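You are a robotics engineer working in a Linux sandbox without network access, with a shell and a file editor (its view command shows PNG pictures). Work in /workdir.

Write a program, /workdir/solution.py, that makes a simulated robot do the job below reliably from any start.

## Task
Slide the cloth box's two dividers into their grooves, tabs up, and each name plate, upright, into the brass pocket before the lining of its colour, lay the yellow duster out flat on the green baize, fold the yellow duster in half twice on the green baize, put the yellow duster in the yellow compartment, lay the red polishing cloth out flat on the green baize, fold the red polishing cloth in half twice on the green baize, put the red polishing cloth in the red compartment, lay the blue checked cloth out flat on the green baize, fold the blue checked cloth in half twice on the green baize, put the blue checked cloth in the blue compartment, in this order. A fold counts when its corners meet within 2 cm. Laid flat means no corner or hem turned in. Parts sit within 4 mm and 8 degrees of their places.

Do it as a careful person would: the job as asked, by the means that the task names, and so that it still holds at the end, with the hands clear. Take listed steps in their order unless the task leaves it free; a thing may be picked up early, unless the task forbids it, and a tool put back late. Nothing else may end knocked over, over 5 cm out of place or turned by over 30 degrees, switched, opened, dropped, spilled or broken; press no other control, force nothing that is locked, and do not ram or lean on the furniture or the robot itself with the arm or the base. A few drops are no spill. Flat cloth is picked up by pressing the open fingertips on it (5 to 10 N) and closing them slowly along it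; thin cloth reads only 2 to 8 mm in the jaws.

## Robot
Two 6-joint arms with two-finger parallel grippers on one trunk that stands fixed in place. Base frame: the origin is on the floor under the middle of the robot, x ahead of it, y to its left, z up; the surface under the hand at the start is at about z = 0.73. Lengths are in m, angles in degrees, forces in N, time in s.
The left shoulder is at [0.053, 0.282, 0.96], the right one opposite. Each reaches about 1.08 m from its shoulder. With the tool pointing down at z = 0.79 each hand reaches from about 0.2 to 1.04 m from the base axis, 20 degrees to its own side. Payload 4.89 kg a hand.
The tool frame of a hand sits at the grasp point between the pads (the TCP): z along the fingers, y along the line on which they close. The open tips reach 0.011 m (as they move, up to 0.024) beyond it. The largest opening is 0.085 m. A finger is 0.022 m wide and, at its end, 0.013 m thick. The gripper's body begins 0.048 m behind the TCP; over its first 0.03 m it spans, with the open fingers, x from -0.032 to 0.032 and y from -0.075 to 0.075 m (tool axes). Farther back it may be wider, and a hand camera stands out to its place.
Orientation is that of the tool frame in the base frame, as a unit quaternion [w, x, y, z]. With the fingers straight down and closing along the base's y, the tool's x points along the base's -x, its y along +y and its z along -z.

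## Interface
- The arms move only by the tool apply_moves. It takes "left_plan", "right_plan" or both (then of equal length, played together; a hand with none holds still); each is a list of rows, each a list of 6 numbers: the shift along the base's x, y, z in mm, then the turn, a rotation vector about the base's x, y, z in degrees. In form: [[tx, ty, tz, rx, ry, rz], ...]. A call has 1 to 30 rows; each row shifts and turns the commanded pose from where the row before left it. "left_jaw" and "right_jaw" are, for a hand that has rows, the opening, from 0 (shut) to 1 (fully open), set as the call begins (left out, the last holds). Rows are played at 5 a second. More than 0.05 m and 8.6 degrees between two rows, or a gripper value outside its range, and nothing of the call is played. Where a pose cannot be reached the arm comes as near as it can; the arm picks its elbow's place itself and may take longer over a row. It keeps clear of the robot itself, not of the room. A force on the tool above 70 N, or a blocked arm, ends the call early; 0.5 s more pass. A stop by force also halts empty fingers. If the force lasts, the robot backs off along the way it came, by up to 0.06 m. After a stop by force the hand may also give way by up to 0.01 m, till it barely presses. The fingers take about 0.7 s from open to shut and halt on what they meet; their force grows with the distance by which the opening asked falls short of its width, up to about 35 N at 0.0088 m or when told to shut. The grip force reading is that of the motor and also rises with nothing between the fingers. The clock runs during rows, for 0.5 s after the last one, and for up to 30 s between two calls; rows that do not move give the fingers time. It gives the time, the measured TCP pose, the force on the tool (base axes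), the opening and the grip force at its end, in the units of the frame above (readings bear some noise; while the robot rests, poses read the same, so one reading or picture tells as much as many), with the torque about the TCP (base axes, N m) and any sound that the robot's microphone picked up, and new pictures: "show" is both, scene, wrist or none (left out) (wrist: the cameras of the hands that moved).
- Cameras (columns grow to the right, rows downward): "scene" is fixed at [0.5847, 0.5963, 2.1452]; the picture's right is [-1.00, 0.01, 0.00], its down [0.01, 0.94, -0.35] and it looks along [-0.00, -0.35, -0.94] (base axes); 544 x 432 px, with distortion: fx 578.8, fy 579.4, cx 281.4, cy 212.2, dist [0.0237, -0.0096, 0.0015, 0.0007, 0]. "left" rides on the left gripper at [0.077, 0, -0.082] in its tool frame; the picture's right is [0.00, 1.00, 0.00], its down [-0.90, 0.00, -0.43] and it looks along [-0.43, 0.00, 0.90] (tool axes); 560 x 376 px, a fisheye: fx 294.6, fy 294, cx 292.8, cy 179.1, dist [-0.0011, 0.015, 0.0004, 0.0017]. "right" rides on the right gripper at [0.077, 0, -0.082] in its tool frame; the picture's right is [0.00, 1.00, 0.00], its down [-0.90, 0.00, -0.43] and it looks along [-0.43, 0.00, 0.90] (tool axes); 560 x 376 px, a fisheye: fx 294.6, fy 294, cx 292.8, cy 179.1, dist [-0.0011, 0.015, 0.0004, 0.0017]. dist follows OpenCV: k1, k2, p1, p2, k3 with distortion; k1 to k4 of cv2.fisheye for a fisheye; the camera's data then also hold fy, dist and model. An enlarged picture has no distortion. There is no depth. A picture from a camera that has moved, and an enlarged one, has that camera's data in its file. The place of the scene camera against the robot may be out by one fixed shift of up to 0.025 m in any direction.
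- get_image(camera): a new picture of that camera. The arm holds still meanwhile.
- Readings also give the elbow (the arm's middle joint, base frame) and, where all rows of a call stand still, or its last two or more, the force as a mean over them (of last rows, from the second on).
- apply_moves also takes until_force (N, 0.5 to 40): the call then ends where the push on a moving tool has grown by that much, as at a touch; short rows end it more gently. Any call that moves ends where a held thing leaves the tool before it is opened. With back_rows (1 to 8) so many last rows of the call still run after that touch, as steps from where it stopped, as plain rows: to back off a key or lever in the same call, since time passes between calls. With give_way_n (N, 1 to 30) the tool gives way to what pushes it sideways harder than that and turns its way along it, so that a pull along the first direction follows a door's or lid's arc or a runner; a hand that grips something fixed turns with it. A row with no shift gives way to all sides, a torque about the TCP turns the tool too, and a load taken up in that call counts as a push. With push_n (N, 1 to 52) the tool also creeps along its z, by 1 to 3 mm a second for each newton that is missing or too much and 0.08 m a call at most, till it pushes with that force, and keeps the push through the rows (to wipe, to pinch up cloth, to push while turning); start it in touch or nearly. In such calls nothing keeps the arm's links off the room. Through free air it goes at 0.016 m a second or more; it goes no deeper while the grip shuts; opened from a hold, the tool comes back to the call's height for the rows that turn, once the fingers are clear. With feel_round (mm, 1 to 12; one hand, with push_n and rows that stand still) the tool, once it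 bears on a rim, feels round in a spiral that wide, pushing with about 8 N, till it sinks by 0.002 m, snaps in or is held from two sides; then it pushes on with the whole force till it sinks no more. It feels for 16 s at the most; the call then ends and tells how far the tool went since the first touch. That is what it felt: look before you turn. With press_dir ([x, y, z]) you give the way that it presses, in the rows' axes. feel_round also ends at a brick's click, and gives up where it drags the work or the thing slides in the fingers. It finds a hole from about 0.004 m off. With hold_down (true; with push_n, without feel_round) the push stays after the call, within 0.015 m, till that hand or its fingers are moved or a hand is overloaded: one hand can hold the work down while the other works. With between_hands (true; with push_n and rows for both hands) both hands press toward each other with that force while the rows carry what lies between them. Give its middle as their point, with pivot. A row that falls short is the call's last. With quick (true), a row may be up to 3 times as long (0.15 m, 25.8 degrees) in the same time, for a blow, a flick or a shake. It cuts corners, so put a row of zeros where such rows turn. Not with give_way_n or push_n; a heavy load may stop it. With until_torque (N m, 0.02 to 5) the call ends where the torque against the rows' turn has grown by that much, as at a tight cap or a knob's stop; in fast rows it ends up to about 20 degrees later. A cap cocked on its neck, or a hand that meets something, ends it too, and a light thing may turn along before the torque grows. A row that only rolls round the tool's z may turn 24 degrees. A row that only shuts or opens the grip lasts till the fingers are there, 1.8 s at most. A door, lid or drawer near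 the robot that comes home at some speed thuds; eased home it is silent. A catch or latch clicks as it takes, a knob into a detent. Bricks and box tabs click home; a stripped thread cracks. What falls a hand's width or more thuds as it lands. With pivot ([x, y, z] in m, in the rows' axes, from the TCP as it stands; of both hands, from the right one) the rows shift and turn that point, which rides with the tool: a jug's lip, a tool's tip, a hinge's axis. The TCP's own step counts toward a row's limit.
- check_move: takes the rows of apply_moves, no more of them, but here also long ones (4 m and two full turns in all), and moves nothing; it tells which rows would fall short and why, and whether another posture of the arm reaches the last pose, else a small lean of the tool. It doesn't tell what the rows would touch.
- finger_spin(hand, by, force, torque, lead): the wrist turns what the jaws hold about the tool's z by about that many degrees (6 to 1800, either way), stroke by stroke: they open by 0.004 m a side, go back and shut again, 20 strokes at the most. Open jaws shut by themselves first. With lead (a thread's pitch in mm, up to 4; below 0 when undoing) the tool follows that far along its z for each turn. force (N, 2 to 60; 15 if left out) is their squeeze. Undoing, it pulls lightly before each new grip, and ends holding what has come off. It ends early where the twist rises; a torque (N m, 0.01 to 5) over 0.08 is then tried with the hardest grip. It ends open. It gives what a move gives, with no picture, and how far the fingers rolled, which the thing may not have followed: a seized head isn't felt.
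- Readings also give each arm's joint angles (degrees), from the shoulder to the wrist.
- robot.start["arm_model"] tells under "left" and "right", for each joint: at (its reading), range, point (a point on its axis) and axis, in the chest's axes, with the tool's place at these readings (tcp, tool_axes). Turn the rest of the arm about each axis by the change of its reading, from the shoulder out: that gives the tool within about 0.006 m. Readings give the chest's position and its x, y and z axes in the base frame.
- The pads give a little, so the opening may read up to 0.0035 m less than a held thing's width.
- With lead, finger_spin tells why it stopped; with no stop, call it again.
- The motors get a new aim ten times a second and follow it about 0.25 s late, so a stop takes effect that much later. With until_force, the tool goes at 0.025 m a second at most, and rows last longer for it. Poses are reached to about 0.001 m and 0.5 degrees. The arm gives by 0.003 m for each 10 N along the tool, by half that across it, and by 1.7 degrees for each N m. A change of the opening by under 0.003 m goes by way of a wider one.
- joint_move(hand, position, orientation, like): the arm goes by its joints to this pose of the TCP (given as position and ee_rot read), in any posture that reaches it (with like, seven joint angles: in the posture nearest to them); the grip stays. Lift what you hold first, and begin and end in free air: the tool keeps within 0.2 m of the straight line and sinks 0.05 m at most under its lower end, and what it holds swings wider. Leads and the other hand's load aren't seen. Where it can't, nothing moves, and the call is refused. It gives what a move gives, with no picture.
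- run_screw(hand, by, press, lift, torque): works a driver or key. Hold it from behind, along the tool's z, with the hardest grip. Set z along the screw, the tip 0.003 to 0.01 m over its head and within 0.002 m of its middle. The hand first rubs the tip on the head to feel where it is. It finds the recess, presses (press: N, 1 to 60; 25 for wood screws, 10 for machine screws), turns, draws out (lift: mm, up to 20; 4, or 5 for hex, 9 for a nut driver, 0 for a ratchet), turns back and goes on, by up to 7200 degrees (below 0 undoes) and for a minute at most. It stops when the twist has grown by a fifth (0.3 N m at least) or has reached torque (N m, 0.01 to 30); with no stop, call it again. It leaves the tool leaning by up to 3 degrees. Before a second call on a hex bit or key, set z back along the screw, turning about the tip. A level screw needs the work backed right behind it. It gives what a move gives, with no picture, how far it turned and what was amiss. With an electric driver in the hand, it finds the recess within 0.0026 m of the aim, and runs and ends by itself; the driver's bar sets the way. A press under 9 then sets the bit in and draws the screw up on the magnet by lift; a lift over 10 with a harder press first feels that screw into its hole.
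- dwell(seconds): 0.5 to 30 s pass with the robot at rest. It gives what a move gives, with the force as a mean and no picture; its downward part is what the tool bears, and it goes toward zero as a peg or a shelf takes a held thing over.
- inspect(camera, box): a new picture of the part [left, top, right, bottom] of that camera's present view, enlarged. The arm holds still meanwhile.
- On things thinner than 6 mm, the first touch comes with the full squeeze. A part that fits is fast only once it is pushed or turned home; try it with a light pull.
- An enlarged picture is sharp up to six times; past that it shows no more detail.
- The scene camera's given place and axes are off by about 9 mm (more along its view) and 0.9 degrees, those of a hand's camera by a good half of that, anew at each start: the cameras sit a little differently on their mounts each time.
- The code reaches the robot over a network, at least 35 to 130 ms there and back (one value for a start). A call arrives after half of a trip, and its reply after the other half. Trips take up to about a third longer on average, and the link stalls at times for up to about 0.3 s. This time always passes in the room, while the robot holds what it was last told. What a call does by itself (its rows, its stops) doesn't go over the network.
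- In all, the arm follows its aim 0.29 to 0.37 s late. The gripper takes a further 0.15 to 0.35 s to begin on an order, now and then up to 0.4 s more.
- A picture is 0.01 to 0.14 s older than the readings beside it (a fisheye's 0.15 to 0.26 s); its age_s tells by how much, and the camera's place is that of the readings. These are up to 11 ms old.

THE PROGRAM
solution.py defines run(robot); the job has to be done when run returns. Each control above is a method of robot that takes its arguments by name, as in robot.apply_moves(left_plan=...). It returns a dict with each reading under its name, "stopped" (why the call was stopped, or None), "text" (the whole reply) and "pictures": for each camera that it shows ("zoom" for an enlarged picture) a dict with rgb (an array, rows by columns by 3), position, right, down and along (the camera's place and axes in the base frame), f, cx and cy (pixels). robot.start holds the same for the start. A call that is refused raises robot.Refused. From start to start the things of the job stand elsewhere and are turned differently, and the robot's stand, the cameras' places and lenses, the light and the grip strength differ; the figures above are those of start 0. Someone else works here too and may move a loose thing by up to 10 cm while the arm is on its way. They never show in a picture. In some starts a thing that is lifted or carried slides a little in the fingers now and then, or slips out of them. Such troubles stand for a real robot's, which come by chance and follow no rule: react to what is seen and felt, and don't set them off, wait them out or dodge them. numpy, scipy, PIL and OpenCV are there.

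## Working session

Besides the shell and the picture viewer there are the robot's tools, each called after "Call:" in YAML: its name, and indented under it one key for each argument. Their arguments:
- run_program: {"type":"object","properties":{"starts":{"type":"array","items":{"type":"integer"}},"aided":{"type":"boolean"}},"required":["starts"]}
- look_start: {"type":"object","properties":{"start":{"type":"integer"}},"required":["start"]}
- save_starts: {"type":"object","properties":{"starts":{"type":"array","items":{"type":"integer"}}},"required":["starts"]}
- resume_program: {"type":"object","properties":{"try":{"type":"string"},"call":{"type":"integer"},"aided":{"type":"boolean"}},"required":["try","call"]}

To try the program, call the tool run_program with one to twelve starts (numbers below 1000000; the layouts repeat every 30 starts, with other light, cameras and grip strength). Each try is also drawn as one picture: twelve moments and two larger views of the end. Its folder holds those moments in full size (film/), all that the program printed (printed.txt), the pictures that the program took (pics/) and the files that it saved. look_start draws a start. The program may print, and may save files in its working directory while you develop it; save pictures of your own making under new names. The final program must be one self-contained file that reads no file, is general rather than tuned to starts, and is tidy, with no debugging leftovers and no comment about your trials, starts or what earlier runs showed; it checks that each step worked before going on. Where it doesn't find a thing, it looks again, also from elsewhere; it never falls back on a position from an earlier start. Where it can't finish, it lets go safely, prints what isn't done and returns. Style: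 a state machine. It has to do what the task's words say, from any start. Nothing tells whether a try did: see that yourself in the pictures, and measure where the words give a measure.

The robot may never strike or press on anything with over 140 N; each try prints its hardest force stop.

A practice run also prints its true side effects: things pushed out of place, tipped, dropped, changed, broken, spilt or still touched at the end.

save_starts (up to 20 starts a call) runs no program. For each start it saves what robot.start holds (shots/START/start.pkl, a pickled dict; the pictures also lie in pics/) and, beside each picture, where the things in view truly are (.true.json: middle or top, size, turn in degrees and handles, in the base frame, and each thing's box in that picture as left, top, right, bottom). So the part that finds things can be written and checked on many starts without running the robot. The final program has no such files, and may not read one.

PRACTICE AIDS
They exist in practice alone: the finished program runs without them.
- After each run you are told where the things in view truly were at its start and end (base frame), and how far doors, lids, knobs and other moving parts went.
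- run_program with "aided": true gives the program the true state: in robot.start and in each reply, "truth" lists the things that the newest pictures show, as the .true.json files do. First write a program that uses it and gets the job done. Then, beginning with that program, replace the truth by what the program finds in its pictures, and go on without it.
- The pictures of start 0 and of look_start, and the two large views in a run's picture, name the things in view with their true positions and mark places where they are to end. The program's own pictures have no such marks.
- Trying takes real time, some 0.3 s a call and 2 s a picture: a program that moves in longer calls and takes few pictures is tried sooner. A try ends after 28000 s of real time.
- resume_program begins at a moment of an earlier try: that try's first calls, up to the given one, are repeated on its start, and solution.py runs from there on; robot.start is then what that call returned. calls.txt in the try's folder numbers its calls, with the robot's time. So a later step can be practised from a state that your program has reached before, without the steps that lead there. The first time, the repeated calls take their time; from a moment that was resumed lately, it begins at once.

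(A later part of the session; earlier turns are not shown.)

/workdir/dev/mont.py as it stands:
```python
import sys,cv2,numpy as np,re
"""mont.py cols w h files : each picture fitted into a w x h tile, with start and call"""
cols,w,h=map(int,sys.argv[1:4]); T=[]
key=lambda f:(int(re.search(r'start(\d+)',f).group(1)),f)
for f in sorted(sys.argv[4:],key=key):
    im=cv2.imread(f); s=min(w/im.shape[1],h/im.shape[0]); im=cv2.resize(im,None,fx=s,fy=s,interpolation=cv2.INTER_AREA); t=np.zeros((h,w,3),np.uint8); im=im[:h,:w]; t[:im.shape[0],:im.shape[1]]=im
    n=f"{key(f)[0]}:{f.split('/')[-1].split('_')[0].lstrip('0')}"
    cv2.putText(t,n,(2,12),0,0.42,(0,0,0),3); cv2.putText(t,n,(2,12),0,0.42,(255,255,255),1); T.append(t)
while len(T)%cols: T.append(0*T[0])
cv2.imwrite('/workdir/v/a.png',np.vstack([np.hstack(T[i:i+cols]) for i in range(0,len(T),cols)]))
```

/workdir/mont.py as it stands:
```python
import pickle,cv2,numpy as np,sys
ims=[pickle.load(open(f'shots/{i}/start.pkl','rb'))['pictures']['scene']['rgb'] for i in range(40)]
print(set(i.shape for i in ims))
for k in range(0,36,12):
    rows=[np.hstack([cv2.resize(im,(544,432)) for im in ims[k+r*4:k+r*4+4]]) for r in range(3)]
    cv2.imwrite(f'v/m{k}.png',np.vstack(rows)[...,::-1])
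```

Call:
run_program:
  starts: [0,2,4,9,11,12,16,17,21,26,27,70]
  aided: true

```text
start 0: the program ran to its end; ended at 684 s after 456 calls; force stops 0; side effects: none; picture: runs/033_start0/film.png
truly, at the start (base frame, m): cloth box middle [0.885, -0.061, 0.755], turned -91.0 degrees; divider middle [0.816, -0.378, 0.768], turned -88.0 degrees; divider middle [0.818, -0.422, 0.768], turned -88.0 degrees; red name plate middle [0.58, -0.386, 0.766], turned -109.0 degrees; yellow name plate middle [0.625, -0.402, 0.766], turned -109.0 degrees; blue name plate middle [0.535, -0.37, 0.766], turned -109.0 degrees; yellow duster middle [0.57, 0.346, 0.747]; green baize top [0.618, 0.04, 0.73], turned -90.0 degrees; yellow compartment top [0.892, -0.061, 0.736], turned -91.0 degrees; red polishing cloth middle [0.835, 0.399, 0.746]; red compartment top [0.897, 0.115, 0.736], turned -91.0 degrees; blue checked cloth middle [0.592, -0.246, 0.744]; blue compartment top [0.888, -0.237, 0.736], turned -91.0 degrees; plate block middle [0.58, -0.386, 0.74], turned -109.0 degrees; slotted block middle [0.817, -0.4, 0.74], turned -88.0 degrees
truly, at the end (base frame, m): cloth box middle [0.885, -0.061, 0.755], turned -91.0 degrees; divider middle [0.816, -0.378, 0.768], turned -88.0 degrees; divider middle [0.818, -0.422, 0.768], turned -88.0 degrees; red name plate middle [0.58, -0.386, 0.766], turned -109.0 degrees; yellow name plate middle [0.625, -0.402, 0.766], turned -109.0 degrees; blue name plate middle [0.535, -0.37, 0.766], turned -109.0 degrees; yellow duster middle [0.619, 0.036, 0.732]; green baize top [0.618, 0.04, 0.73], turned -90.0 degrees; yellow compartment top [0.892, -0.061, 0.736], turned -91.0 degrees; red polishing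 cloth middle [0.835, 0.399, 0.746]; red compartment top [0.897, 0.115, 0.736], turned -91.0 degrees; blue checked cloth middle [0.592, -0.246, 0.744]; blue compartment top [0.888, -0.237, 0.736], turned -91.0 degrees; slotted block middle [0.817, -0.4, 0.74], turned -88.0 degrees; plate block middle [0.58, -0.386, 0.74], turned -109.0 degrees
SPREAD: the cloth was not caught by both hands

start 2: the program ran to its end; ended at 704 s after 486 calls; force stops 2, the hardest at 70 N; side effects: none; picture: runs/033_start2/film.png
truly, at the start (base frame, m): cloth box middle [0.83, -0.139, 0.755], turned -88.0 degrees; divider middle [0.765, -0.483, 0.768], turned -87.0 degrees; divider middle [0.767, -0.527, 0.768], turned -87.0 degrees; red name plate middle [0.522, -0.473, 0.766], turned -104.0 degrees; yellow name plate middle [0.568, -0.485, 0.766], turned -104.0 degrees; blue name plate middle [0.475, -0.462, 0.766], turned -104.0 degrees; yellow duster middle [0.49, 0.344, 0.746]; green baize top [0.568, -0.06, 0.73], turned -90.0 degrees; yellow compartment top [0.837, -0.139, 0.736], turned -88.0 degrees; red polishing cloth middle [0.8, 0.322, 0.746]; red compartment top [0.83, 0.037, 0.736], turned -88.0 degrees; blue checked cloth middle [0.563, -0.331, 0.746]; blue compartment top [0.845, -0.315, 0.736], turned -88.0 degrees; plate block middle [0.522, -0.473, 0.74], turned -104.0 degrees; slotted block middle [0.766, -0.505, 0.74], turned -87.0 degrees
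truly, at the end (base frame, m): cloth box middle [0.83, -0.139, 0.755], turned -88.0 degrees; divider middle [0.765, -0.483, 0.768], turned -87.0 degrees; divider middle [0.767, -0.527, 0.768], turned -87.0 degrees; red name plate middle [0.522, -0.473, 0.766], turned -104.0 degrees; yellow name plate middle [0.568, -0.485, 0.766], turned -104.0 degrees; blue name plate middle [0.475, -0.462, 0.766], turned -104.0 degrees; yellow duster middle [0.49, 0.344, 0.746]; green baize top [0.568, -0.06, 0.73], turned -90.0 degrees; yellow compartment top [0.837, -0.139, 0.736], turned -88.0 degrees; red polishing cloth middle [0.8, 0.322, 0.746]; red compartment top [0.83, 0.037, 0.736], turned -88.0 degrees; blue checked cloth middle [0.631, -0.06, 0.734]; blue compartment top [0.845, -0.315, 0.736], turned -88.0 degrees; slotted block middle [0.766, -0.505, 0.74], turned -87.0 degrees; plate block middle [0.522, -0.473, 0.74], turned -104.0 degrees
SPREAD: the cloth was not caught by both hands

start 4: the program ran to its end; ended at 402 s after 255 calls; force stops 0; side effects: none; picture: runs/033_start4/film.png
truly, at the start (base frame, m): cloth box middle [0.788, 0.026, 0.755], turned -91.0 degrees; divider middle [0.673, -0.308, 0.768], turned -101.0 degrees; divider middle [0.664, -0.351, 0.768], turned -101.0 degrees; red name plate middle [0.452, -0.309, 0.766], turned -79.0 degrees; yellow name plate middle [0.499, -0.3, 0.766], turned -79.0 degrees; blue name plate middle [0.405, -0.318, 0.766], turned -79.0 degrees; yellow duster middle [0.457, 0.5, 0.747]; green baize top [0.517, 0.09, 0.73], turned -90.0 degrees; yellow compartment top [0.794, 0.026, 0.736], turned -91.0 degrees; red polishing cloth middle [0.738, 0.412, 0.746]; red compartment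 top [0.796, 0.202, 0.736], turned -91.0 degrees; blue checked cloth middle [0.511, -0.19, 0.748]; blue compartment top [0.792, -0.15, 0.736], turned -91.0 degrees; slotted block middle [0.668, -0.33, 0.74], turned -101.0 degrees; plate block middle [0.452, -0.309, 0.74], turned -79.0 degrees
truly, at the end (base frame, m): cloth box middle [0.788, 0.026, 0.755], turned -91.0 degrees; divider middle [0.673, -0.308, 0.768], turned -101.0 degrees; divider middle [0.664, -0.351, 0.768], turned -101.0 degrees; red name plate middle [0.452, -0.309, 0.766], turned -79.0 degrees; yellow name plate middle [0.499, -0.3, 0.766], turned -79.0 degrees; blue name plate middle [0.405, -0.318, 0.766], turned -79.0 degrees; yellow duster middle [0.457, 0.5, 0.747]; green baize top [0.517, 0.09, 0.73], turned -90.0 degrees; yellow compartment top [0.794, 0.026, 0.736], turned -91.0 degrees; red polishing cloth middle [0.738, 0.412, 0.746]; red compartment top [0.796, 0.202, 0.736], turned -91.0 degrees; blue checked cloth middle [0.793, -0.156, 0.746]; blue compartment top [0.792, -0.15, 0.736], turned -91.0 degrees; slotted block middle [0.668, -0.33, 0.74], turned -101.0 degrees; plate block middle [0.452, -0.309, 0.74], turned -79.0 degrees

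start 9: the program ran to its end; ended at 584 s after 404 calls; force stops 0; side effects: none; picture: runs/033_start9/film.png
truly, at the start (base frame, m): cloth box middle [0.844, -0.056, 0.755], turned -90.0 degrees; divider middle [0.742, -0.369, 0.768], turned -92.0 degrees; divider middle [0.74, -0.412, 0.768], turned -92.0 degrees; red name plate middle [0.495, -0.38, 0.766], turned -99.0 degrees; yellow name plate middle [0.542, -0.387, 0.766], turned -99.0 degrees; blue name plate middle [0.447, -0.372, 0.766], turned -99.0 degrees; yellow duster middle [0.547, 0.398, 0.745]; green baize top [0.567, 0.04, 0.73], turned -90.0 degrees; yellow compartment top [0.851, -0.056, 0.736], turned -90.0 degrees; red polishing cloth middle [0.809, 0.426, 0.747]; red compartment top [0.85, 0.12, 0.736], turned -90.0 degrees; blue checked cloth middle [0.559, -0.237, 0.747]; blue compartment top [0.851, -0.232, 0.736], turned -90.0 degrees; plate block middle [0.495, -0.38, 0.74], turned -99.0 degrees; slotted block middle [0.741, -0.39, 0.74], turned -92.0 degrees
truly, at the end (base frame, m): cloth box middle [0.844, -0.056, 0.755], turned -90.0 degrees; divider middle [0.742, -0.369, 0.768], turned -92.0 degrees; divider middle [0.74, -0.412, 0.768], turned -92.0 degrees; red name plate middle [0.495, -0.38, 0.766], turned -99.0 degrees; yellow name plate middle [0.542, -0.387, 0.766], turned -99.0 degrees; blue name plate middle [0.447, -0.372, 0.766], turned -99.0 degrees; yellow duster middle [0.849, -0.028, 0.75]; green baize top [0.567, 0.04, 0.73], turned -90.0 degrees; yellow compartment top [0.851, -0.056, 0.736], turned -90.0 degrees; red polishing cloth middle [0.809, 0.426, 0.747]; red compartment top [0.85, 0.12, 0.736], turned -90.0 degrees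; blue checked cloth middle [0.559, -0.238, 0.747]; blue compartment top [0.851, -0.232, 0.736], turned -90.0 degrees; slotted block middle [0.741, -0.39, 0.74], turned -92.0 degrees
FOLD_TWICE: the cloth's edge was not caught

start 11: the program ran to its end; ended at 573 s after 371 calls; force stops 1, the hardest at 70 N; side effects: none; picture: runs/033_start11/film.png
truly, at the start (base frame, m): cloth box middle [0.727, -0.144, 0.755], turned -89.0 degrees; divider middle [0.623, -0.469, 0.768], turned -87.0 degrees; divider middle [0.626, -0.513, 0.768], turned -87.0 degrees; red name plate middle [0.403, -0.461, 0.766], turned -73.0 degrees; yellow name plate middle [0.449, -0.447, 0.766], turned -73.0 degrees; blue name plate middle [0.357, -0.474, 0.766], turned -73.0 degrees; yellow duster middle [0.433, 0.346, 0.744]; green baize top [0.467, -0.06, 0.73], turned -90.0 degrees; yellow compartment top [0.734, -0.144, 0.736], turned -89.0 degrees; red polishing cloth middle [0.692, 0.239, 0.745]; red compartment top [0.73, 0.032, 0.736], turned -89.0 degrees; blue checked cloth middle [0.454, -0.337, 0.747]; blue compartment top [0.737, -0.32, 0.736], turned -89.0 degrees; slotted block middle [0.625, -0.491, 0.74], turned -87.0 degrees; plate block middle [0.403, -0.461, 0.74], turned -73.0 degrees
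truly, at the end (base frame, m): cloth box middle [0.727, -0.144, 0.755], turned -89.0 degrees; divider middle [0.623, -0.469, 0.768], turned -87.0 degrees; divider middle [0.626, -0.513, 0.768], turned -87.0 degrees; red name plate middle [0.403, -0.461, 0.766], turned -73.0 degrees; yellow name plate middle [0.449, -0.447, 0.766], turned -73.0 degrees; blue name plate middle [0.357, -0.474, 0.766], turned -73.0 degrees; yellow duster middle [0.433, 0.346, 0.744]; green baize top [0.467, -0.06, 0.73], turned -90.0 degrees; yellow compartment top [0.734, -0.144, 0.736], turned -89.0 degrees; red polishing cloth middle [0.692, 0.239, 0.745]; red compartment top [0.73, 0.032, 0.736], turned -89.0 degrees; blue checked cloth middle [0.743, -0.32, 0.741]; blue compartment top [0.737, -0.32, 0.736], turned -89.0 degrees; slotted block middle [0.625, -0.491, 0.74], turned -87.0 degrees; plate block middle [0.403, -0.461, 0.74], turned -73.0 degrees; door lever middle [0.872, 0.661, 1.021], turned to -0.0 degrees (shut 0.0, open 40.0)
truly, parts that move: door lever turns from 0 (shut) to 40 (open) degrees: -0 at the start, -0 to -0 on the way, -0 at the end
SPREAD: the cloth was not caught by both hands
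SPREAD: the cloth was not caught by both hands

start 12: the program ran to its end; ended at 289 s after 195 calls; force stops 0; side effects: none; picture: runs/033_start12/film.png
truly, at the start (base frame, m): cloth box middle [0.775, -0.135, 0.755], turned -91.0 degrees; divider middle [0.733, -0.467, 0.768], turned -100.0 degrees; divider middle [0.725, -0.511, 0.768], turned -100.0 degrees; red name plate middle [0.494, -0.454, 0.766], turned -122.0 degrees; yellow name plate middle [0.534, -0.479, 0.766], turned -122.0 degrees; blue name plate middle [0.453, -0.428, 0.766], turned -122.0 degrees; yellow duster middle [0.494, 0.265, 0.745]; green baize top [0.518, -0.06, 0.73], turned -90.0 degrees; yellow compartment top [0.782, -0.135, 0.736], turned -91.0 degrees; red polishing cloth middle [0.787, 0.284, 0.745]; red compartment top [0.785, 0.041, 0.736], turned -91.0 degrees; blue checked cloth middle [0.522, -0.349, 0.745]; blue compartment top [0.778, -0.311, 0.736], turned -91.0 degrees; plate block middle [0.494, -0.454, 0.74], turned -122.0 degrees; slotted block middle [0.729, -0.489, 0.74], turned -100.0 degrees
truly, at the end (base frame, m): cloth box middle [0.775, -0.135, 0.755], turned -91.0 degrees; divider middle [0.733, -0.467, 0.768], turned -100.0 degrees; divider middle [0.725, -0.511, 0.768], turned -100.0 degrees; red name plate middle [0.494, -0.454, 0.766], turned -122.0 degrees; yellow name plate middle [0.534, -0.479, 0.766], turned -122.0 degrees; blue name plate middle [0.453, -0.428, 0.766], turned -122.0 degrees; yellow duster middle [0.494, 0.265, 0.745]; green baize top [0.518, -0.06, 0.73], turned -90.0 degrees; yellow compartment top [0.782, -0.135, 0.736], turned -91.0 degrees; red polishing cloth middle [0.797, 0.056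, 0.747]; red compartment top [0.785, 0.041, 0.736], turned -91.0 degrees; blue checked cloth middle [0.522, -0.349, 0.745]; blue compartment top [0.778, -0.311, 0.736], turned -91.0 degrees; plate block middle [0.494, -0.454, 0.74], turned -122.0 degrees; slotted block middle [0.729, -0.489, 0.74], turned -100.0 degrees
truly, parts that move: door lever turns from 0 (shut) to 40 (open) degrees: -0 at the start, -0 to -0 on the way, -0 at the end

start 16: the program ran to its end; ended at 327 s after 214 calls; force stops 0; side effects: none; picture: runs/033_start16/film.png
truly, at the start (base frame, m): cloth box middle [0.851, -0.037, 0.755], turned 90.0 degrees; divider middle [0.782, -0.424, 0.768], turned -92.0 degrees; divider middle [0.78, -0.468, 0.768], turned -92.0 degrees; red name plate middle [0.545, -0.385, 0.766], turned -95.0 degrees; yellow name plate middle [0.593, -0.388, 0.766], turned -95.0 degrees; blue name plate middle [0.498, -0.381, 0.766], turned -95.0 degrees; yellow duster middle [0.578, 0.392, 0.748]; green baize top [0.618, -0.01, 0.73], turned -90.0 degrees; yellow compartment top [0.845, -0.037, 0.736], turned 90.0 degrees; red polishing cloth middle [0.847, 0.361, 0.748]; red compartment top [0.844, -0.213, 0.736], turned 90.0 degrees; blue checked cloth middle [0.604, -0.269, 0.747]; blue compartment top [0.845, 0.139, 0.736], turned 90.0 degrees; slotted block middle [0.781, -0.446, 0.74], turned -92.0 degrees; plate block middle [0.545, -0.385, 0.74], turned -95.0 degrees
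truly, at the end (base frame, m): cloth box middle [0.852, -0.037, 0.755], turned 90.0 degrees; divider middle [0.782, -0.424, 0.768], turned -92.0 degrees; divider middle [0.78, -0.468, 0.768], turned -92.0 degrees; red name plate middle [0.545, -0.385, 0.766], turned -95.0 degrees; yellow name plate middle [0.593, -0.388, 0.766], turned -95.0 degrees; blue name plate middle [0.498, -0.381, 0.766], turned -95.0 degrees; yellow duster middle [0.852, -0.027, 0.749]; green baize top [0.618, -0.01, 0.73], turned -90.0 degrees; yellow compartment top [0.845, -0.037, 0.736], turned 90.0 degrees; red polishing cloth middle [0.847, 0.361, 0.748]; red compartment top [0.844, -0.213, 0.736], turned 90.0 degrees; blue checked cloth middle [0.603, -0.269, 0.746]; blue compartment top [0.845, 0.139, 0.736], turned 90.0 degrees

start 17: the program ran to its end; ended at 467 s after 300 calls; force stops 0; side effects: none; picture: runs/033_start17/film.png
truly, at the start (base frame, m): cloth box middle [0.893, -0.195, 0.755], turned -90.0 degrees; divider middle [0.764, -0.514, 0.768], turned -90.0 degrees; divider middle [0.764, -0.558, 0.768], turned -90.0 degrees; red name plate middle [0.567, -0.511, 0.766], turned -97.0 degrees; yellow name plate middle [0.615, -0.516, 0.766], turned -97.0 degrees; blue name plate middle [0.52, -0.505, 0.766], turned -97.0 degrees; yellow duster middle [0.563, 0.276, 0.746]; green baize top [0.618, -0.11, 0.73], turned -90.0 degrees; yellow compartment top [0.899, -0.195, 0.736], turned -90.0 degrees; red polishing cloth middle [0.852, 0.211, 0.747]; red compartment top [0.899, -0.019, 0.736], turned -90.0 degrees; blue checked cloth middle [0.612, -0.402, 0.745]; blue compartment top [0.899, -0.371, 0.736], turned -90.0 degrees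; plate block middle [0.567, -0.511, 0.74], turned -97.0 degrees; slotted block middle [0.764, -0.536, 0.74], turned -90.0 degrees
truly, at the end (base frame, m): cloth box middle [0.893, -0.195, 0.755], turned -90.0 degrees; divider middle [0.764, -0.514, 0.768], turned -90.0 degrees; divider middle [0.764, -0.558, 0.768], turned -90.0 degrees; red name plate middle [0.567, -0.511, 0.766], turned -97.0 degrees; yellow name plate middle [0.615, -0.516, 0.766], turned -97.0 degrees; blue name plate middle [0.52, -0.505, 0.766], turned -97.0 degrees; yellow duster middle [0.563, 0.276, 0.746]; green baize top [0.618, -0.11, 0.73], turned -90.0 degrees; yellow compartment top [0.899, -0.195, 0.736], turned -90.0 degrees; red polishing cloth middle [0.918, -0.015, 0.745]; red compartment top [0.899, -0.019, 0.736], turned -90.0 degrees; blue checked cloth middle [0.612, -0.402, 0.745]; blue compartment top [0.899, -0.371, 0.736], turned -90.0 degrees; plate block middle [0.567, -0.511, 0.74], turned -97.0 degrees; slotted block middle [0.764, -0.536, 0.74], turned -90.0 degrees
truly, parts that move: door lever turns from 0 (shut) to 40 (open) degrees: -0 at the start, -0 to -0 on the way, -0 at the end

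start 21: the program ran to its end; ended at 414 s after 270 calls; force stops 0; side effects: none; picture: runs/033_start21/film.png
truly, at the start (base frame, m): cloth box middle [0.882, -0.029, 0.755], turned -92.0 degrees; divider middle [0.812, -0.336, 0.768], turned -91.0 degrees; divider middle [0.812, -0.38, 0.768], turned -91.0 degrees; red name plate middle [0.567, -0.383, 0.766], turned -63.0 degrees; yellow name plate middle [0.609, -0.361, 0.766], turned -63.0 degrees; blue name plate middle [0.524, -0.405, 0.766], turned -63.0 degrees; yellow duster middle [0.589, 0.404, 0.744]; green baize top [0.618, 0.04, 0.73], turned -90.0 degrees; yellow compartment top [0.888, -0.029, 0.736], turned -92.0 degrees; red polishing cloth middle [0.862, 0.422, 0.745]; red compartment top [0.893, 0.147, 0.736], turned -92.0 degrees; blue checked cloth middle [0.59, -0.245, 0.749]; blue compartment top [0.884, -0.205, 0.736], turned -92.0 degrees; plate block middle [0.567, -0.383, 0.74], turned -63.0 degrees
truly, at the end (base frame, m): cloth box middle [0.882, -0.029, 0.755], turned -92.0 degrees; divider middle [0.812, -0.336, 0.768], turned -91.0 degrees; divider middle [0.812, -0.38, 0.768], turned -91.0 degrees; red name plate middle [0.567, -0.383, 0.766], turned -63.0 degrees; yellow name plate middle [0.609, -0.361, 0.766], turned -63.0 degrees; blue name plate middle [0.524, -0.405, 0.766], turned -63.0 degrees; yellow duster middle [0.589, 0.404, 0.744]; green baize top [0.618, 0.04, 0.73], turned -90.0 degrees; yellow compartment top [0.888, -0.029, 0.736], turned -92.0 degrees; red polishing cloth middle [0.924, 0.142, 0.752]; red compartment top [0.893, 0.147, 0.736], turned -92.0 degrees; blue checked cloth middle [0.59, -0.245, 0.749]; blue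 compartment top [0.884, -0.205, 0.736], turned -92.0 degrees; plate block middle [0.567, -0.383, 0.74], turned -63.0 degrees; slotted block middle [0.812, -0.358, 0.74], turned -91.0 degrees
truly, parts that move: door lever turns from 0 (shut) to 40 (open) degrees: -0 at the start, -0 to -0 on the way, -0 at the end
STOW: the cloth's edge was not caught

start 26: the program ran to its end; ended at 659 s after 442 calls; force stops 1, the hardest at 70 N; side effects: none; picture: runs/033_start26/film.png
truly, at the start (base frame, m): cloth box middle [0.828, -0.334, 0.755], turned -93.0 degrees; divider middle [0.751, -0.679, 0.768], turned -93.0 degrees; divider middle [0.748, -0.723, 0.768], turned -93.0 degrees; red name plate middle [0.523, -0.661, 0.766], turned -62.0 degrees; yellow name plate middle [0.566, -0.639, 0.766], turned -62.0 degrees; blue name plate middle [0.481, -0.683, 0.766], turned -62.0 degrees; yellow duster middle [0.501, 0.082, 0.745]; green baize top [0.568, -0.26, 0.73], turned -90.0 degrees; yellow compartment top [0.835, -0.334, 0.736], turned -93.0 degrees; red polishing cloth middle [0.797, 0.087, 0.744]; red compartment top [0.844, -0.159, 0.736], turned -93.0 degrees; blue checked cloth middle [0.578, -0.532, 0.748]; blue compartment top [0.826, -0.51, 0.736], turned -93.0 degrees; plate block middle [0.523, -0.661, 0.74], turned -62.0 degrees; slotted block middle [0.75, -0.701, 0.74], turned -93.0 degrees
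truly, at the end (base frame, m): cloth box middle [0.828, -0.334, 0.755], turned -93.0 degrees; divider middle [0.751, -0.679, 0.768], turned -93.0 degrees; divider middle [0.748, -0.723, 0.768], turned -93.0 degrees; red name plate middle [0.523, -0.661, 0.766], turned -62.0 degrees; yellow name plate middle [0.566, -0.639, 0.766], turned -62.0 degrees; blue name plate middle [0.481, -0.683, 0.766], turned -62.0 degrees; yellow duster middle [0.501, 0.082, 0.745]; green baize top [0.568, -0.26, 0.73], turned -90.0 degrees; yellow compartment top [0.835, -0.334, 0.736], turned -93.0 degrees; red polishing cloth middle [0.865, -0.164, 0.753]; red compartment top [0.844, -0.159, 0.736], turned -93.0 degrees; blue checked cloth middle [0.578, -0.532, 0.748]; blue compartment top [0.826, -0.51, 0.736], turned -93.0 degrees; plate block middle [0.523, -0.661, 0.74], turned -62.0 degrees; slotted block middle [0.75, -0.701, 0.74], turned -93.0 degrees
truly, parts that move: door lever turns from 0 (shut) to 40 (open) degrees: -0 at the start, -0 to -0 on the way, -0 at the end
FOLD_TWICE: the cloth's edge was not caught

start 27: the program ran to its end; ended at 668 s after 461 calls; force stops 0; side effects: none; picture: runs/033_start27/film.png
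truly, at the start (base frame, m): cloth box middle [0.883, -0.072, 0.755], turned -88.0 degrees; divider middle [0.838, -0.425, 0.768], turned -83.0 degrees; divider middle [0.843, -0.469, 0.768], turned -83.0 degrees; red name plate middle [0.636, -0.42, 0.766], turned -55.0 degrees; yellow name plate middle [0.675, -0.393, 0.766], turned -55.0 degrees; blue name plate middle [0.597, -0.448, 0.766], turned -55.0 degrees; yellow duster middle [0.552, 0.397, 0.745]; green baize top [0.618, -0.01, 0.73], turned -90.0 degrees; yellow compartment top [0.89, -0.072, 0.736], turned -88.0 degrees; red polishing cloth middle [0.836, 0.317, 0.747]; red compartment top [0.882, 0.104, 0.736], turned -88.0 degrees; blue checked cloth middle [0.634, -0.297, 0.748]; blue compartment top [0.897, -0.248, 0.736], turned -88.0 degrees; plate block middle [0.636, -0.42, 0.74], turned -55.0 degrees; slotted block middle [0.84, -0.447, 0.74], turned -83.0 degrees
truly, at the end (base frame, m): cloth box middle [0.883, -0.072, 0.755], turned -88.0 degrees; divider middle [0.838, -0.425, 0.768], turned -83.0 degrees; divider middle [0.843, -0.469, 0.768], turned -83.0 degrees; red name plate middle [0.636, -0.42, 0.766], turned -55.0 degrees; yellow name plate middle [0.675, -0.393, 0.766], turned -55.0 degrees; blue name plate middle [0.597, -0.448, 0.766], turned -55.0 degrees; yellow duster middle [0.894, -0.056, 0.748]; green baize top [0.618, -0.01, 0.73], turned -90.0 degrees; yellow compartment top [0.89, -0.072, 0.736], turned -88.0 degrees; red polishing cloth middle [0.836, 0.317, 0.747]; red compartment top [0.882, 0.104, 0.736], turned -88.0 degrees; blue checked cloth middle [0.634, -0.297, 0.747]; blue compartment top [0.897, -0.248, 0.736], turned -88.0 degrees; slotted block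 middle [0.84, -0.447, 0.74], turned -83.0 degrees
SPREAD: the left hand did not get where it was sent
FOLD_TWICE: the cloth's edge was not caught
FOLD_TWICE: the cloth's edge was not caught

start 70: the program ran to its end; ended at 625 s after 424 calls; force stops 0; side effects: none; picture: runs/033_start70/film.png
truly, at the start (base frame, m): cloth box middle [0.789, 0.031, 0.755], turned -89.0 degrees; divider middle [0.656, -0.28, 0.768], turned -93.0 degrees; divider middle [0.654, -0.324, 0.768], turned -93.0 degrees; red name plate middle [0.438, -0.361, 0.766], turned -88.0 degrees; yellow name plate middle [0.486, -0.359, 0.766], turned -88.0 degrees; blue name plate middle [0.39, -0.363, 0.766], turned -88.0 degrees; yellow duster middle [0.462, 0.444, 0.746]; green baize top [0.517, 0.09, 0.73], turned -90.0 degrees; yellow compartment top [0.796, 0.031, 0.736], turned -89.0 degrees; red polishing cloth middle [0.778, 0.483, 0.745]; red compartment top [0.793, 0.207, 0.736], turned -89.0 degrees; blue checked cloth middle [0.499, -0.184, 0.746]; blue compartment top [0.799, -0.145, 0.736], turned -89.0 degrees; slotted block middle [0.655, -0.302, 0.74], turned -93.0 degrees; plate block middle [0.438, -0.361, 0.74], turned -88.0 degrees; door lever middle [0.922, 0.812, 1.021], turned to -0.0 degrees (shut 0.0, open 40.0)
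truly, at the end (base frame, m): cloth box middle [0.789, 0.031, 0.755], turned -89.0 degrees; divider middle [0.656, -0.28, 0.768], turned -93.0 degrees; divider middle [0.654, -0.324, 0.768], turned -93.0 degrees; red name plate middle [0.438, -0.361, 0.766], turned -88.0 degrees; yellow name plate middle [0.486, -0.359, 0.766], turned -88.0 degrees; blue name plate middle [0.39, -0.363, 0.766], turned -88.0 degrees; yellow duster middle [0.823, 0.029, 0.747]; green baize top [0.517, 0.09, 0.73], turned -90.0 degrees; yellow compartment top [0.796, 0.031, 0.736], turned -89.0 degrees; red polishing cloth middle [0.778, 0.483, 0.745]; red compartment top [0.793, 0.207, 0.736], turned -89.0 degrees; blue checked cloth middle [0.499, -0.184, 0.746]; blue compartment top [0.799, -0.145, 0.736], turned -89.0 degrees; slotted block middle [0.655, -0.302, 0.74], turned -93.0 degrees
truly, parts that move: door lever turns from 0 (shut) to 40 (open) degrees: -0 at the start, -0 to -0 on the way, -0 at the end
```

```bash
cd /workdir; for d in runs/033_start*; do echo -n "${d##*start}: "; grep -hE "CARRIED|NOWAY|BUG|TROUBLE|grip scoop|GAP[123]|FLAT" $d/log.txt | sed -E 's/^\[c[0-9]+ t([0-9]+) r[0-9]+\] /\1 /' | awk '{ if($2=="grip") printf "g%.1f ", $4*1000; else if($2 ~ /GAP/) printf "%s=%.0f ", $2, $3*1000; else if($2=="CARRIED") printf "<%s%s> ", $3,$4; else printf "%s@%s ", $2,$1 }'; echo; done; python3 dev/mont.py 8 250 250 $(ls runs/033_start*/dbg/*stowed.jpg)
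```

```text
0: TROUBLE@110 
11: TROUBLE@59 TROUBLE@123 FLAT@327 GAP1=14 GAP1=9 g3.6 GAP2=10 GAP2=11 g10.4 g10.9 g2.9 <12W> g4.6 <13F> NOWAY@532 g4.1 GAP3=5 
12: FLAT@152 GAP1=6 g6.8 GAP2=5 g6.5 <13F> NOWAY@249 g3.3 GAP3=3 
16: FLAT@142 GAP1=12 GAP1=9 g4.3 GAP2=12 GAP2=11 g5.9 <17V> NOWAY@267 g9.7 g6.3 GAP3=45 
17: FLAT@260 GAP1=10 GAP1=6 g5.2 GAP2=10 GAP2=9 g5.6 <18W> g2.9 <19F> NOWAY@426 g6.4 GAP3=2 
2: TROUBLE@148 FLAT@336 GAP1=11 GAP1=9 g3.3 GAP2=14 GAP2=12 g9.7 g9.1 g2.4 <3U> 
21: FLAT@138 GAP1=10 GAP1=6 g4.7 GAP2=32 GAP2=10 g7.6 g7.3 g11.3 TROUBLE@278 GAP2=11 GAP2=13 g5.6 <23V> g3.3 <24W> NOWAY@372 g4.3 GAP3=3 
26: FLAT@366 GAP1=10 GAP1=4 g8.1 g9.1 g7.5 TROUBLE@464 GAP1=18 GAP1=12 g9.7 g9.2 g5.3 GAP2=22 GAP2=8 g9.7 g4.0 <27U> g3.8 GAP3=78 
27: TROUBLE@110 FLAT@378 GAP1=17 GAP1=9 g8.2 g9.2 g9.1 TROUBLE@475 GAP1=30 GAP1=11 g11.0 g10.3 g8.1 TROUBLE@551 GAP1=24 GAP1=12 g6.0 GAP2=22 GAP2=18 GAP2=16 g3.4 GAP3=2 
4: FLAT@138 GAP1=13 GAP1=7 g3.2 GAP2=11 GAP2=15 g11.3 g10.9 g3.6 <5V> g2.3 <6W> NOWAY@345 g8.7 g2.9 GAP3=27 
70: FLAT@236 GAP1=6 g2.8 GAP2=65 FLAT@431 GAP1=8 g4.1 GAP2=8 g10.4 g4.2 <71V> g3.3 <72W> NOWAY@586 g4.8 GAP3=83 
9: FLAT@322 GAP1=3 g8.1 g8.9 g10.3 TROUBLE@399 GAP1=24 GAP1=18 GAP1=9 g4.5 GAP2=18 GAP2=9 g4.6 <10F> NOWAY@512 g11.1 g10.8 g2.2 GAP3=53 
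```

View /workdir/v/a.png

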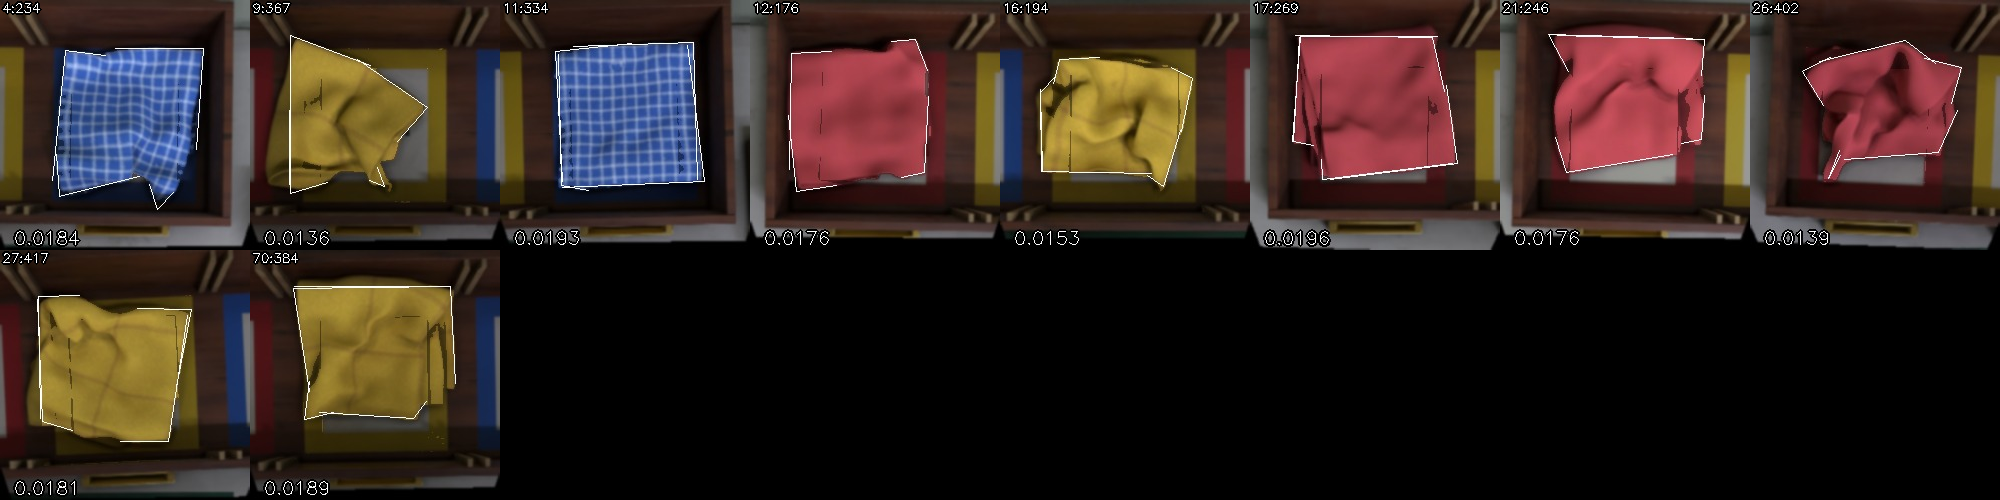

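```bash
cd /workdir; cat exp/e25.py; cat dev/scoops.py; grep -n "^def across" -A3 src/a_geometry.py; grep -n "^def pointing" -A6 src/a_geometry.py; diff /tmp/src_030/f_pair.py src/f_pair.py | head -90; diff /tmp/src_030/b_robot.py src/b_robot.py
```

```text
SEED=100
V={'k':'A','layers':2,'force':False}
_over,_sweep,_left=Single.over_edge,Body.sweep,Single.left_behind
def theta(w): return np.degrees(np.arcsin((0.001*V['layers']+0.0001)/(max(w,0.006)+0.013)))*(1 if V['layers']==2 else 0.85)
def over_edge(self,edge,layers):
    V['layers']=layers
    if V['k']=='A': return _over(self,edge,layers)
    return [self.tips(edge+self.way*(BITE-PINCH/2),h,theta(PINCH),PINCH) for h in (0.1,0.025,0.001)]
def sweep(self,ways,first,last):
    if not (V.get('in') and V['k']=='B' and last==0): return _sweep(self,ways,first,last)
    ws=np.linspace(first,last,5)
    for a,b in zip(ws,ws[1:]):
        rows={h:[np.r_[w*500*(b-a),0,across(w)*(min(theta(b),9)-min(theta(a),9)),0],np.zeros(6)] for h,w in ways.items()}
        self.play(rows,{h:b for h in ways},push_n=9)
def left(self,edge,colour):
    x=_left(self,edge,colour); dbg('PEEK',V['k'],V['layers'],colour,round(self.body.opening(self.hand)*1000,1),round(x,3),V['force']); return 1 if V['force'] else x
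_scoop=Single.scoop
def scoop(self,*a):
    V['in']=True; _S['tag']=V['k']+str(a[1])
    try: _scoop(self,*a)
    finally: V['in']=False
Single.over_edge,Body.sweep,Single.left_behind,Single.scoop=over_edge,sweep,left,scoop
class Bench(DevJob):
    n=0
    def spread(self):
        cloth=self.thing; outline,_=cloth.look(); self.setbacks=0
        if cloth.is_open(outline):
            tips,missing=outline.squared()
            if missing.max()<0.009:
                dbg('FLAT',cloth.tried); self.folder=Folder(cloth,outline); return State.FOLD_ONCE
            dbg('ear',missing)
            if cloth.tried[-2:]!=['corner']*2 and cloth.smooth(tips[np.argmax(missing)],missing.max()): return State.SPREAD
        cloth.spread(outline); return State.SPREAD
    def fold_twice(self):
        self.n+=1; self.setbacks=0; V['k']='AB'[(self.n+self.S)%2]; V['force']=self.n<=self.trials and self.body.readings['t']<450
        return DevJob.fold_twice(self)
    def stow(self):
        f,body,table=self.folder,self.body,self.table; V['force']=False; sign=1; done=0
        for n in range(7):
            if sign>0 and (done>=4 or n>=4 or body.readings['t']>self.cap-110): break
            V['k']='AB'[(n+self.S)%2]; fr=f.whole.frame(); into=max((unit(b-a) for a,b in sides(fr)),key=lambda w:sign*w[0]); way=toward(0)*sign
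            edge=f.whole.edge_middles(into,fr.mean(axis=0))[0]; opts=[]
            for hand,q in product(HANDS,(90,-90)):
                t=Single(body,table,hand,into,q); l=Single(body,table,hand,way,q,-0.006)
                up=[t.tips(edge+into*(BITE+far),h) for far,h in LIFTING]; down=[l.tips(table.middle+way*(far-0.01),h,16*(sign>0),LOOSE) for far,h in LAYING+LEAVING]
                opts.append((t.awkwardness(t.over_edge(edge,4)+up+down),t,up,down))
            cost,t,up,down=min(opts,key=lambda o:o[0]); hand=t.hand
            if cost==np.inf: dbg('NOWAY'); return State.SPREAD
            try:
                table.make_way(hand,*down); t.scoop(edge,4,self.thing.colour,up[:2])
                body.travel({hand:up[2:]},step=0.03); body.travel({hand:down[:1]},step=0.035,rest=2); body.travel({hand:down[1:3]},step=0.02)
                body.travel({hand:down[3:len(LAYING)]},step=0.01,until_force=10); body.stay([hand],1,jaw=LOOSE); body.travel({hand:down[len(LAYING):]},step=0.02)
                sign=-sign; done+=1
            except Trouble as e:
                dbg('MISSED',e)
                if 'layers' not in str(e): raise
            top=f.examine(); dbg_outline('carried',top); dbg('CARRIED',np.array(f.whole.size()),top.area)
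            if not is_packet(f.whole,top): return State.SPREAD
        if sign<0: return State.SPREAD
        f.stow(); self.check_stowed_once(); return self.finished()
    def check_stowed_once(self):
        try: self.folder.stowed_gap()
        except Trouble as e: dbg('TROUBLE',e)
def run(robot):
    S=start_number(); _S['lenient']=True
    j=Bench(robot); j.S=S; j.trials=4 if S%2 else 2; j.rigid=False; j.cap=680
    j.run()
import sys,re,glob
rows=[]
for run in sys.argv[1:]:
  for d in sorted(glob.glob(f'/workdir/runs/{run}_start*')):
    try: L=open(d+'/log.txt').read().split('\n')
    except: continue
    st=None; grips=[]; col=None; g1=None; two=None
    for l in L:
        m=re.search(r'STATE (\w+) (\w+)',l)
        if m: st,col=m.groups()
        if 'GAP1' in l: g1=l.split('GAP1')[1].split()[0]; 
        if 'fold two' in l: grips=[]; two=l.split('fold two')[1].strip(); c0=l.split()[0]
        if 'grip scoop' in l and two: grips.append(float(l.split()[-1])*1000)
        if ('GAP2' in l or 'TROUBLE FOLD_TWICE' in l) and two:
            if 'GAP2' in l:
                g=float(l.split('GAP2')[1].split()[0])*1000; a=float(l.split()[-1]) if re.match(r'[\d.]+$',l.split()[-1]) else -1
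            else: g=a=-1
            t=re.sub(r'[\[\]]',' ',two).split()
            rows.append((grips[-1] if grips else 0,d.split('/')[-1],c0,col,t[0],round(float(t[2])),t[3],[round(x,1) for x in grips],round(g),round(a,4))); two=None
for r in sorted(rows): print(*r[1:])
54:def across(v):
55-    return np.array([-v[1], v[0]])
56-
57-
68:def pointing(yaw=0.0, lean=0.0, azimuth=0.0):
69-    """Tool axes: fingers down, turned by yaw, then leaned so that they point toward azimuth."""
70-    axis = -across(toward(azimuth))
71-    return turn(at(axis, 0) * lean) @ turn(UP * yaw) @ np.diag([-1.0, 1.0, -1.0])
72-
73-
74-class Pose:
4a5
> SPARE = 0.008
160c161,162
<         self.move([next((off for off in offs if self.plan([off], [LOOSE])), offs[-1])], LOOSE, step=0.013)
---
>         roomy = (off for off in offs if self.plan([stand.toward(off, 0.5), off], [LOOSE + SPARE] * 2))
>         self.move([next(roomy, offs[-1])], LOOSE, step=0.013)
196c198
< THICKEST_GRIP = 0.0068
---
> THICKEST_GRIP = 0.0072
226,228c228,231
<     def over_edge(self, edge):
<         """The poses that bring the open fingers down on an edge that the way leads into."""
<         return [self.tips(edge + self.way * (BITE - PINCH / 2), height, 3, PINCH) for height in (0.1, 0.025, 0.001)]
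---
>     def over_edge(self, edge, layers):
>         """The poses that bring the open fingers down on an edge that the way leads into, the outer one on the table."""
>         return [self.tips(edge + self.way * (BITE - PINCH / 2), height, straddling(layers, PINCH), PINCH)
>                 for height in (0.1, 0.025, 0.001)]
230c233
<     def scoop(self, edge):
---
>     def scoop(self, edge, layers):
236c239
<         self.table.bring(hand, self.over_edge(edge)[0], PINCH, rest=1)
---
>         self.table.bring(hand, self.over_edge(edge, layers)[0], PINCH, rest=1)
238c241
<             down = self.over_edge(edge + across(self.way) * aside + self.way * aside / 2)[1:]
---
>             down = self.over_edge(edge + across(self.way) * aside + self.way * aside / 2, layers)[1:]
243c246
<             body.sweep({hand: -self.way}, PINCH, 0)
---
>             body.sweep({hand: -self.way}, PINCH, 0, layers)
247c250
<             body.sweep({hand: -self.way}, 0, PINCH)
---
>             body.sweep({hand: -self.way}, 0, PINCH, layers)
36a37,41
> def straddling(layers, opening):
>     """The lean at which one fingertip rests on so many layers of cloth, and the other on the table beside them."""
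>     return min(degrees(0.00095 * layers / (max(opening, 0.006) + 0.013)), 9.0)
> 
> 
249,254c254,264
<     def sweep(self, ways, first, last):
<         """Pressing down, go from one opening to another with one finger at rest; ways point to the other finger."""
<         count = int(np.ceil(abs(last - first) / 0.012))
<         for opening in np.linspace(first, last, count + 1)[1:]:
<             rows = {hand: [np.r_[way * 500 * (last - first) / count, 0, 0, 0, 0], np.zeros(6)] for hand, way in ways.items()}
<             self.play(rows, {hand: opening for hand in ways}, push_n=7)
---
>     def sweep(self, ways, first, last, layers=0):
>         """Pressing down, go from one opening to another with one finger at rest; ways point to the other finger.
> 
>         If the finger at rest stands on layers of cloth, the hand leans so that the other one stays on the table.
>         """
>         openings = np.linspace(first, last, int(np.ceil(abs(last - first) / 0.012)) + 1)
>         for before, after in zip(openings, openings[1:]):
>             lean = straddling(layers, after) - straddling(layers, before)
>             rows = {hand: [np.r_[way * 500 * (after - before), 0, across(way) * lean, 0], np.zeros(6)]
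>                     for hand, way in ways.items()}
>             self.play(rows, {hand: after for hand in ways}, push_n=9 if layers and after < before else 7)
```

```bash
cd /workdir; python3 - <<'EOF'
import glob,cv2,numpy as np
T=[]
for f in sorted(glob.glob('runs/033_start*/dbg/hang_*.jpg')):
    g=f.replace('hang_','lay_'); a=cv2.imread(f); b=cv2.imread(g)
    if b is None: continue
    a=cv2.resize(a[:376,92:468],(250,250)); t=np.hstack([a,cv2.resize(b,(250,250))]); cv2.putText(t,f.split('start')[1].split('/')[0]+' '+f[-7:-4],(2,14),0,0.55,(255,255,255),2); T.append(t)
while len(T)%4: T.append(0*T[0])
cv2.imwrite('v/a.png',np.vstack([np.hstack(T[i:i+4]) for i in range(0,len(T),4)]))
EOF
```

```text
(no output)
```

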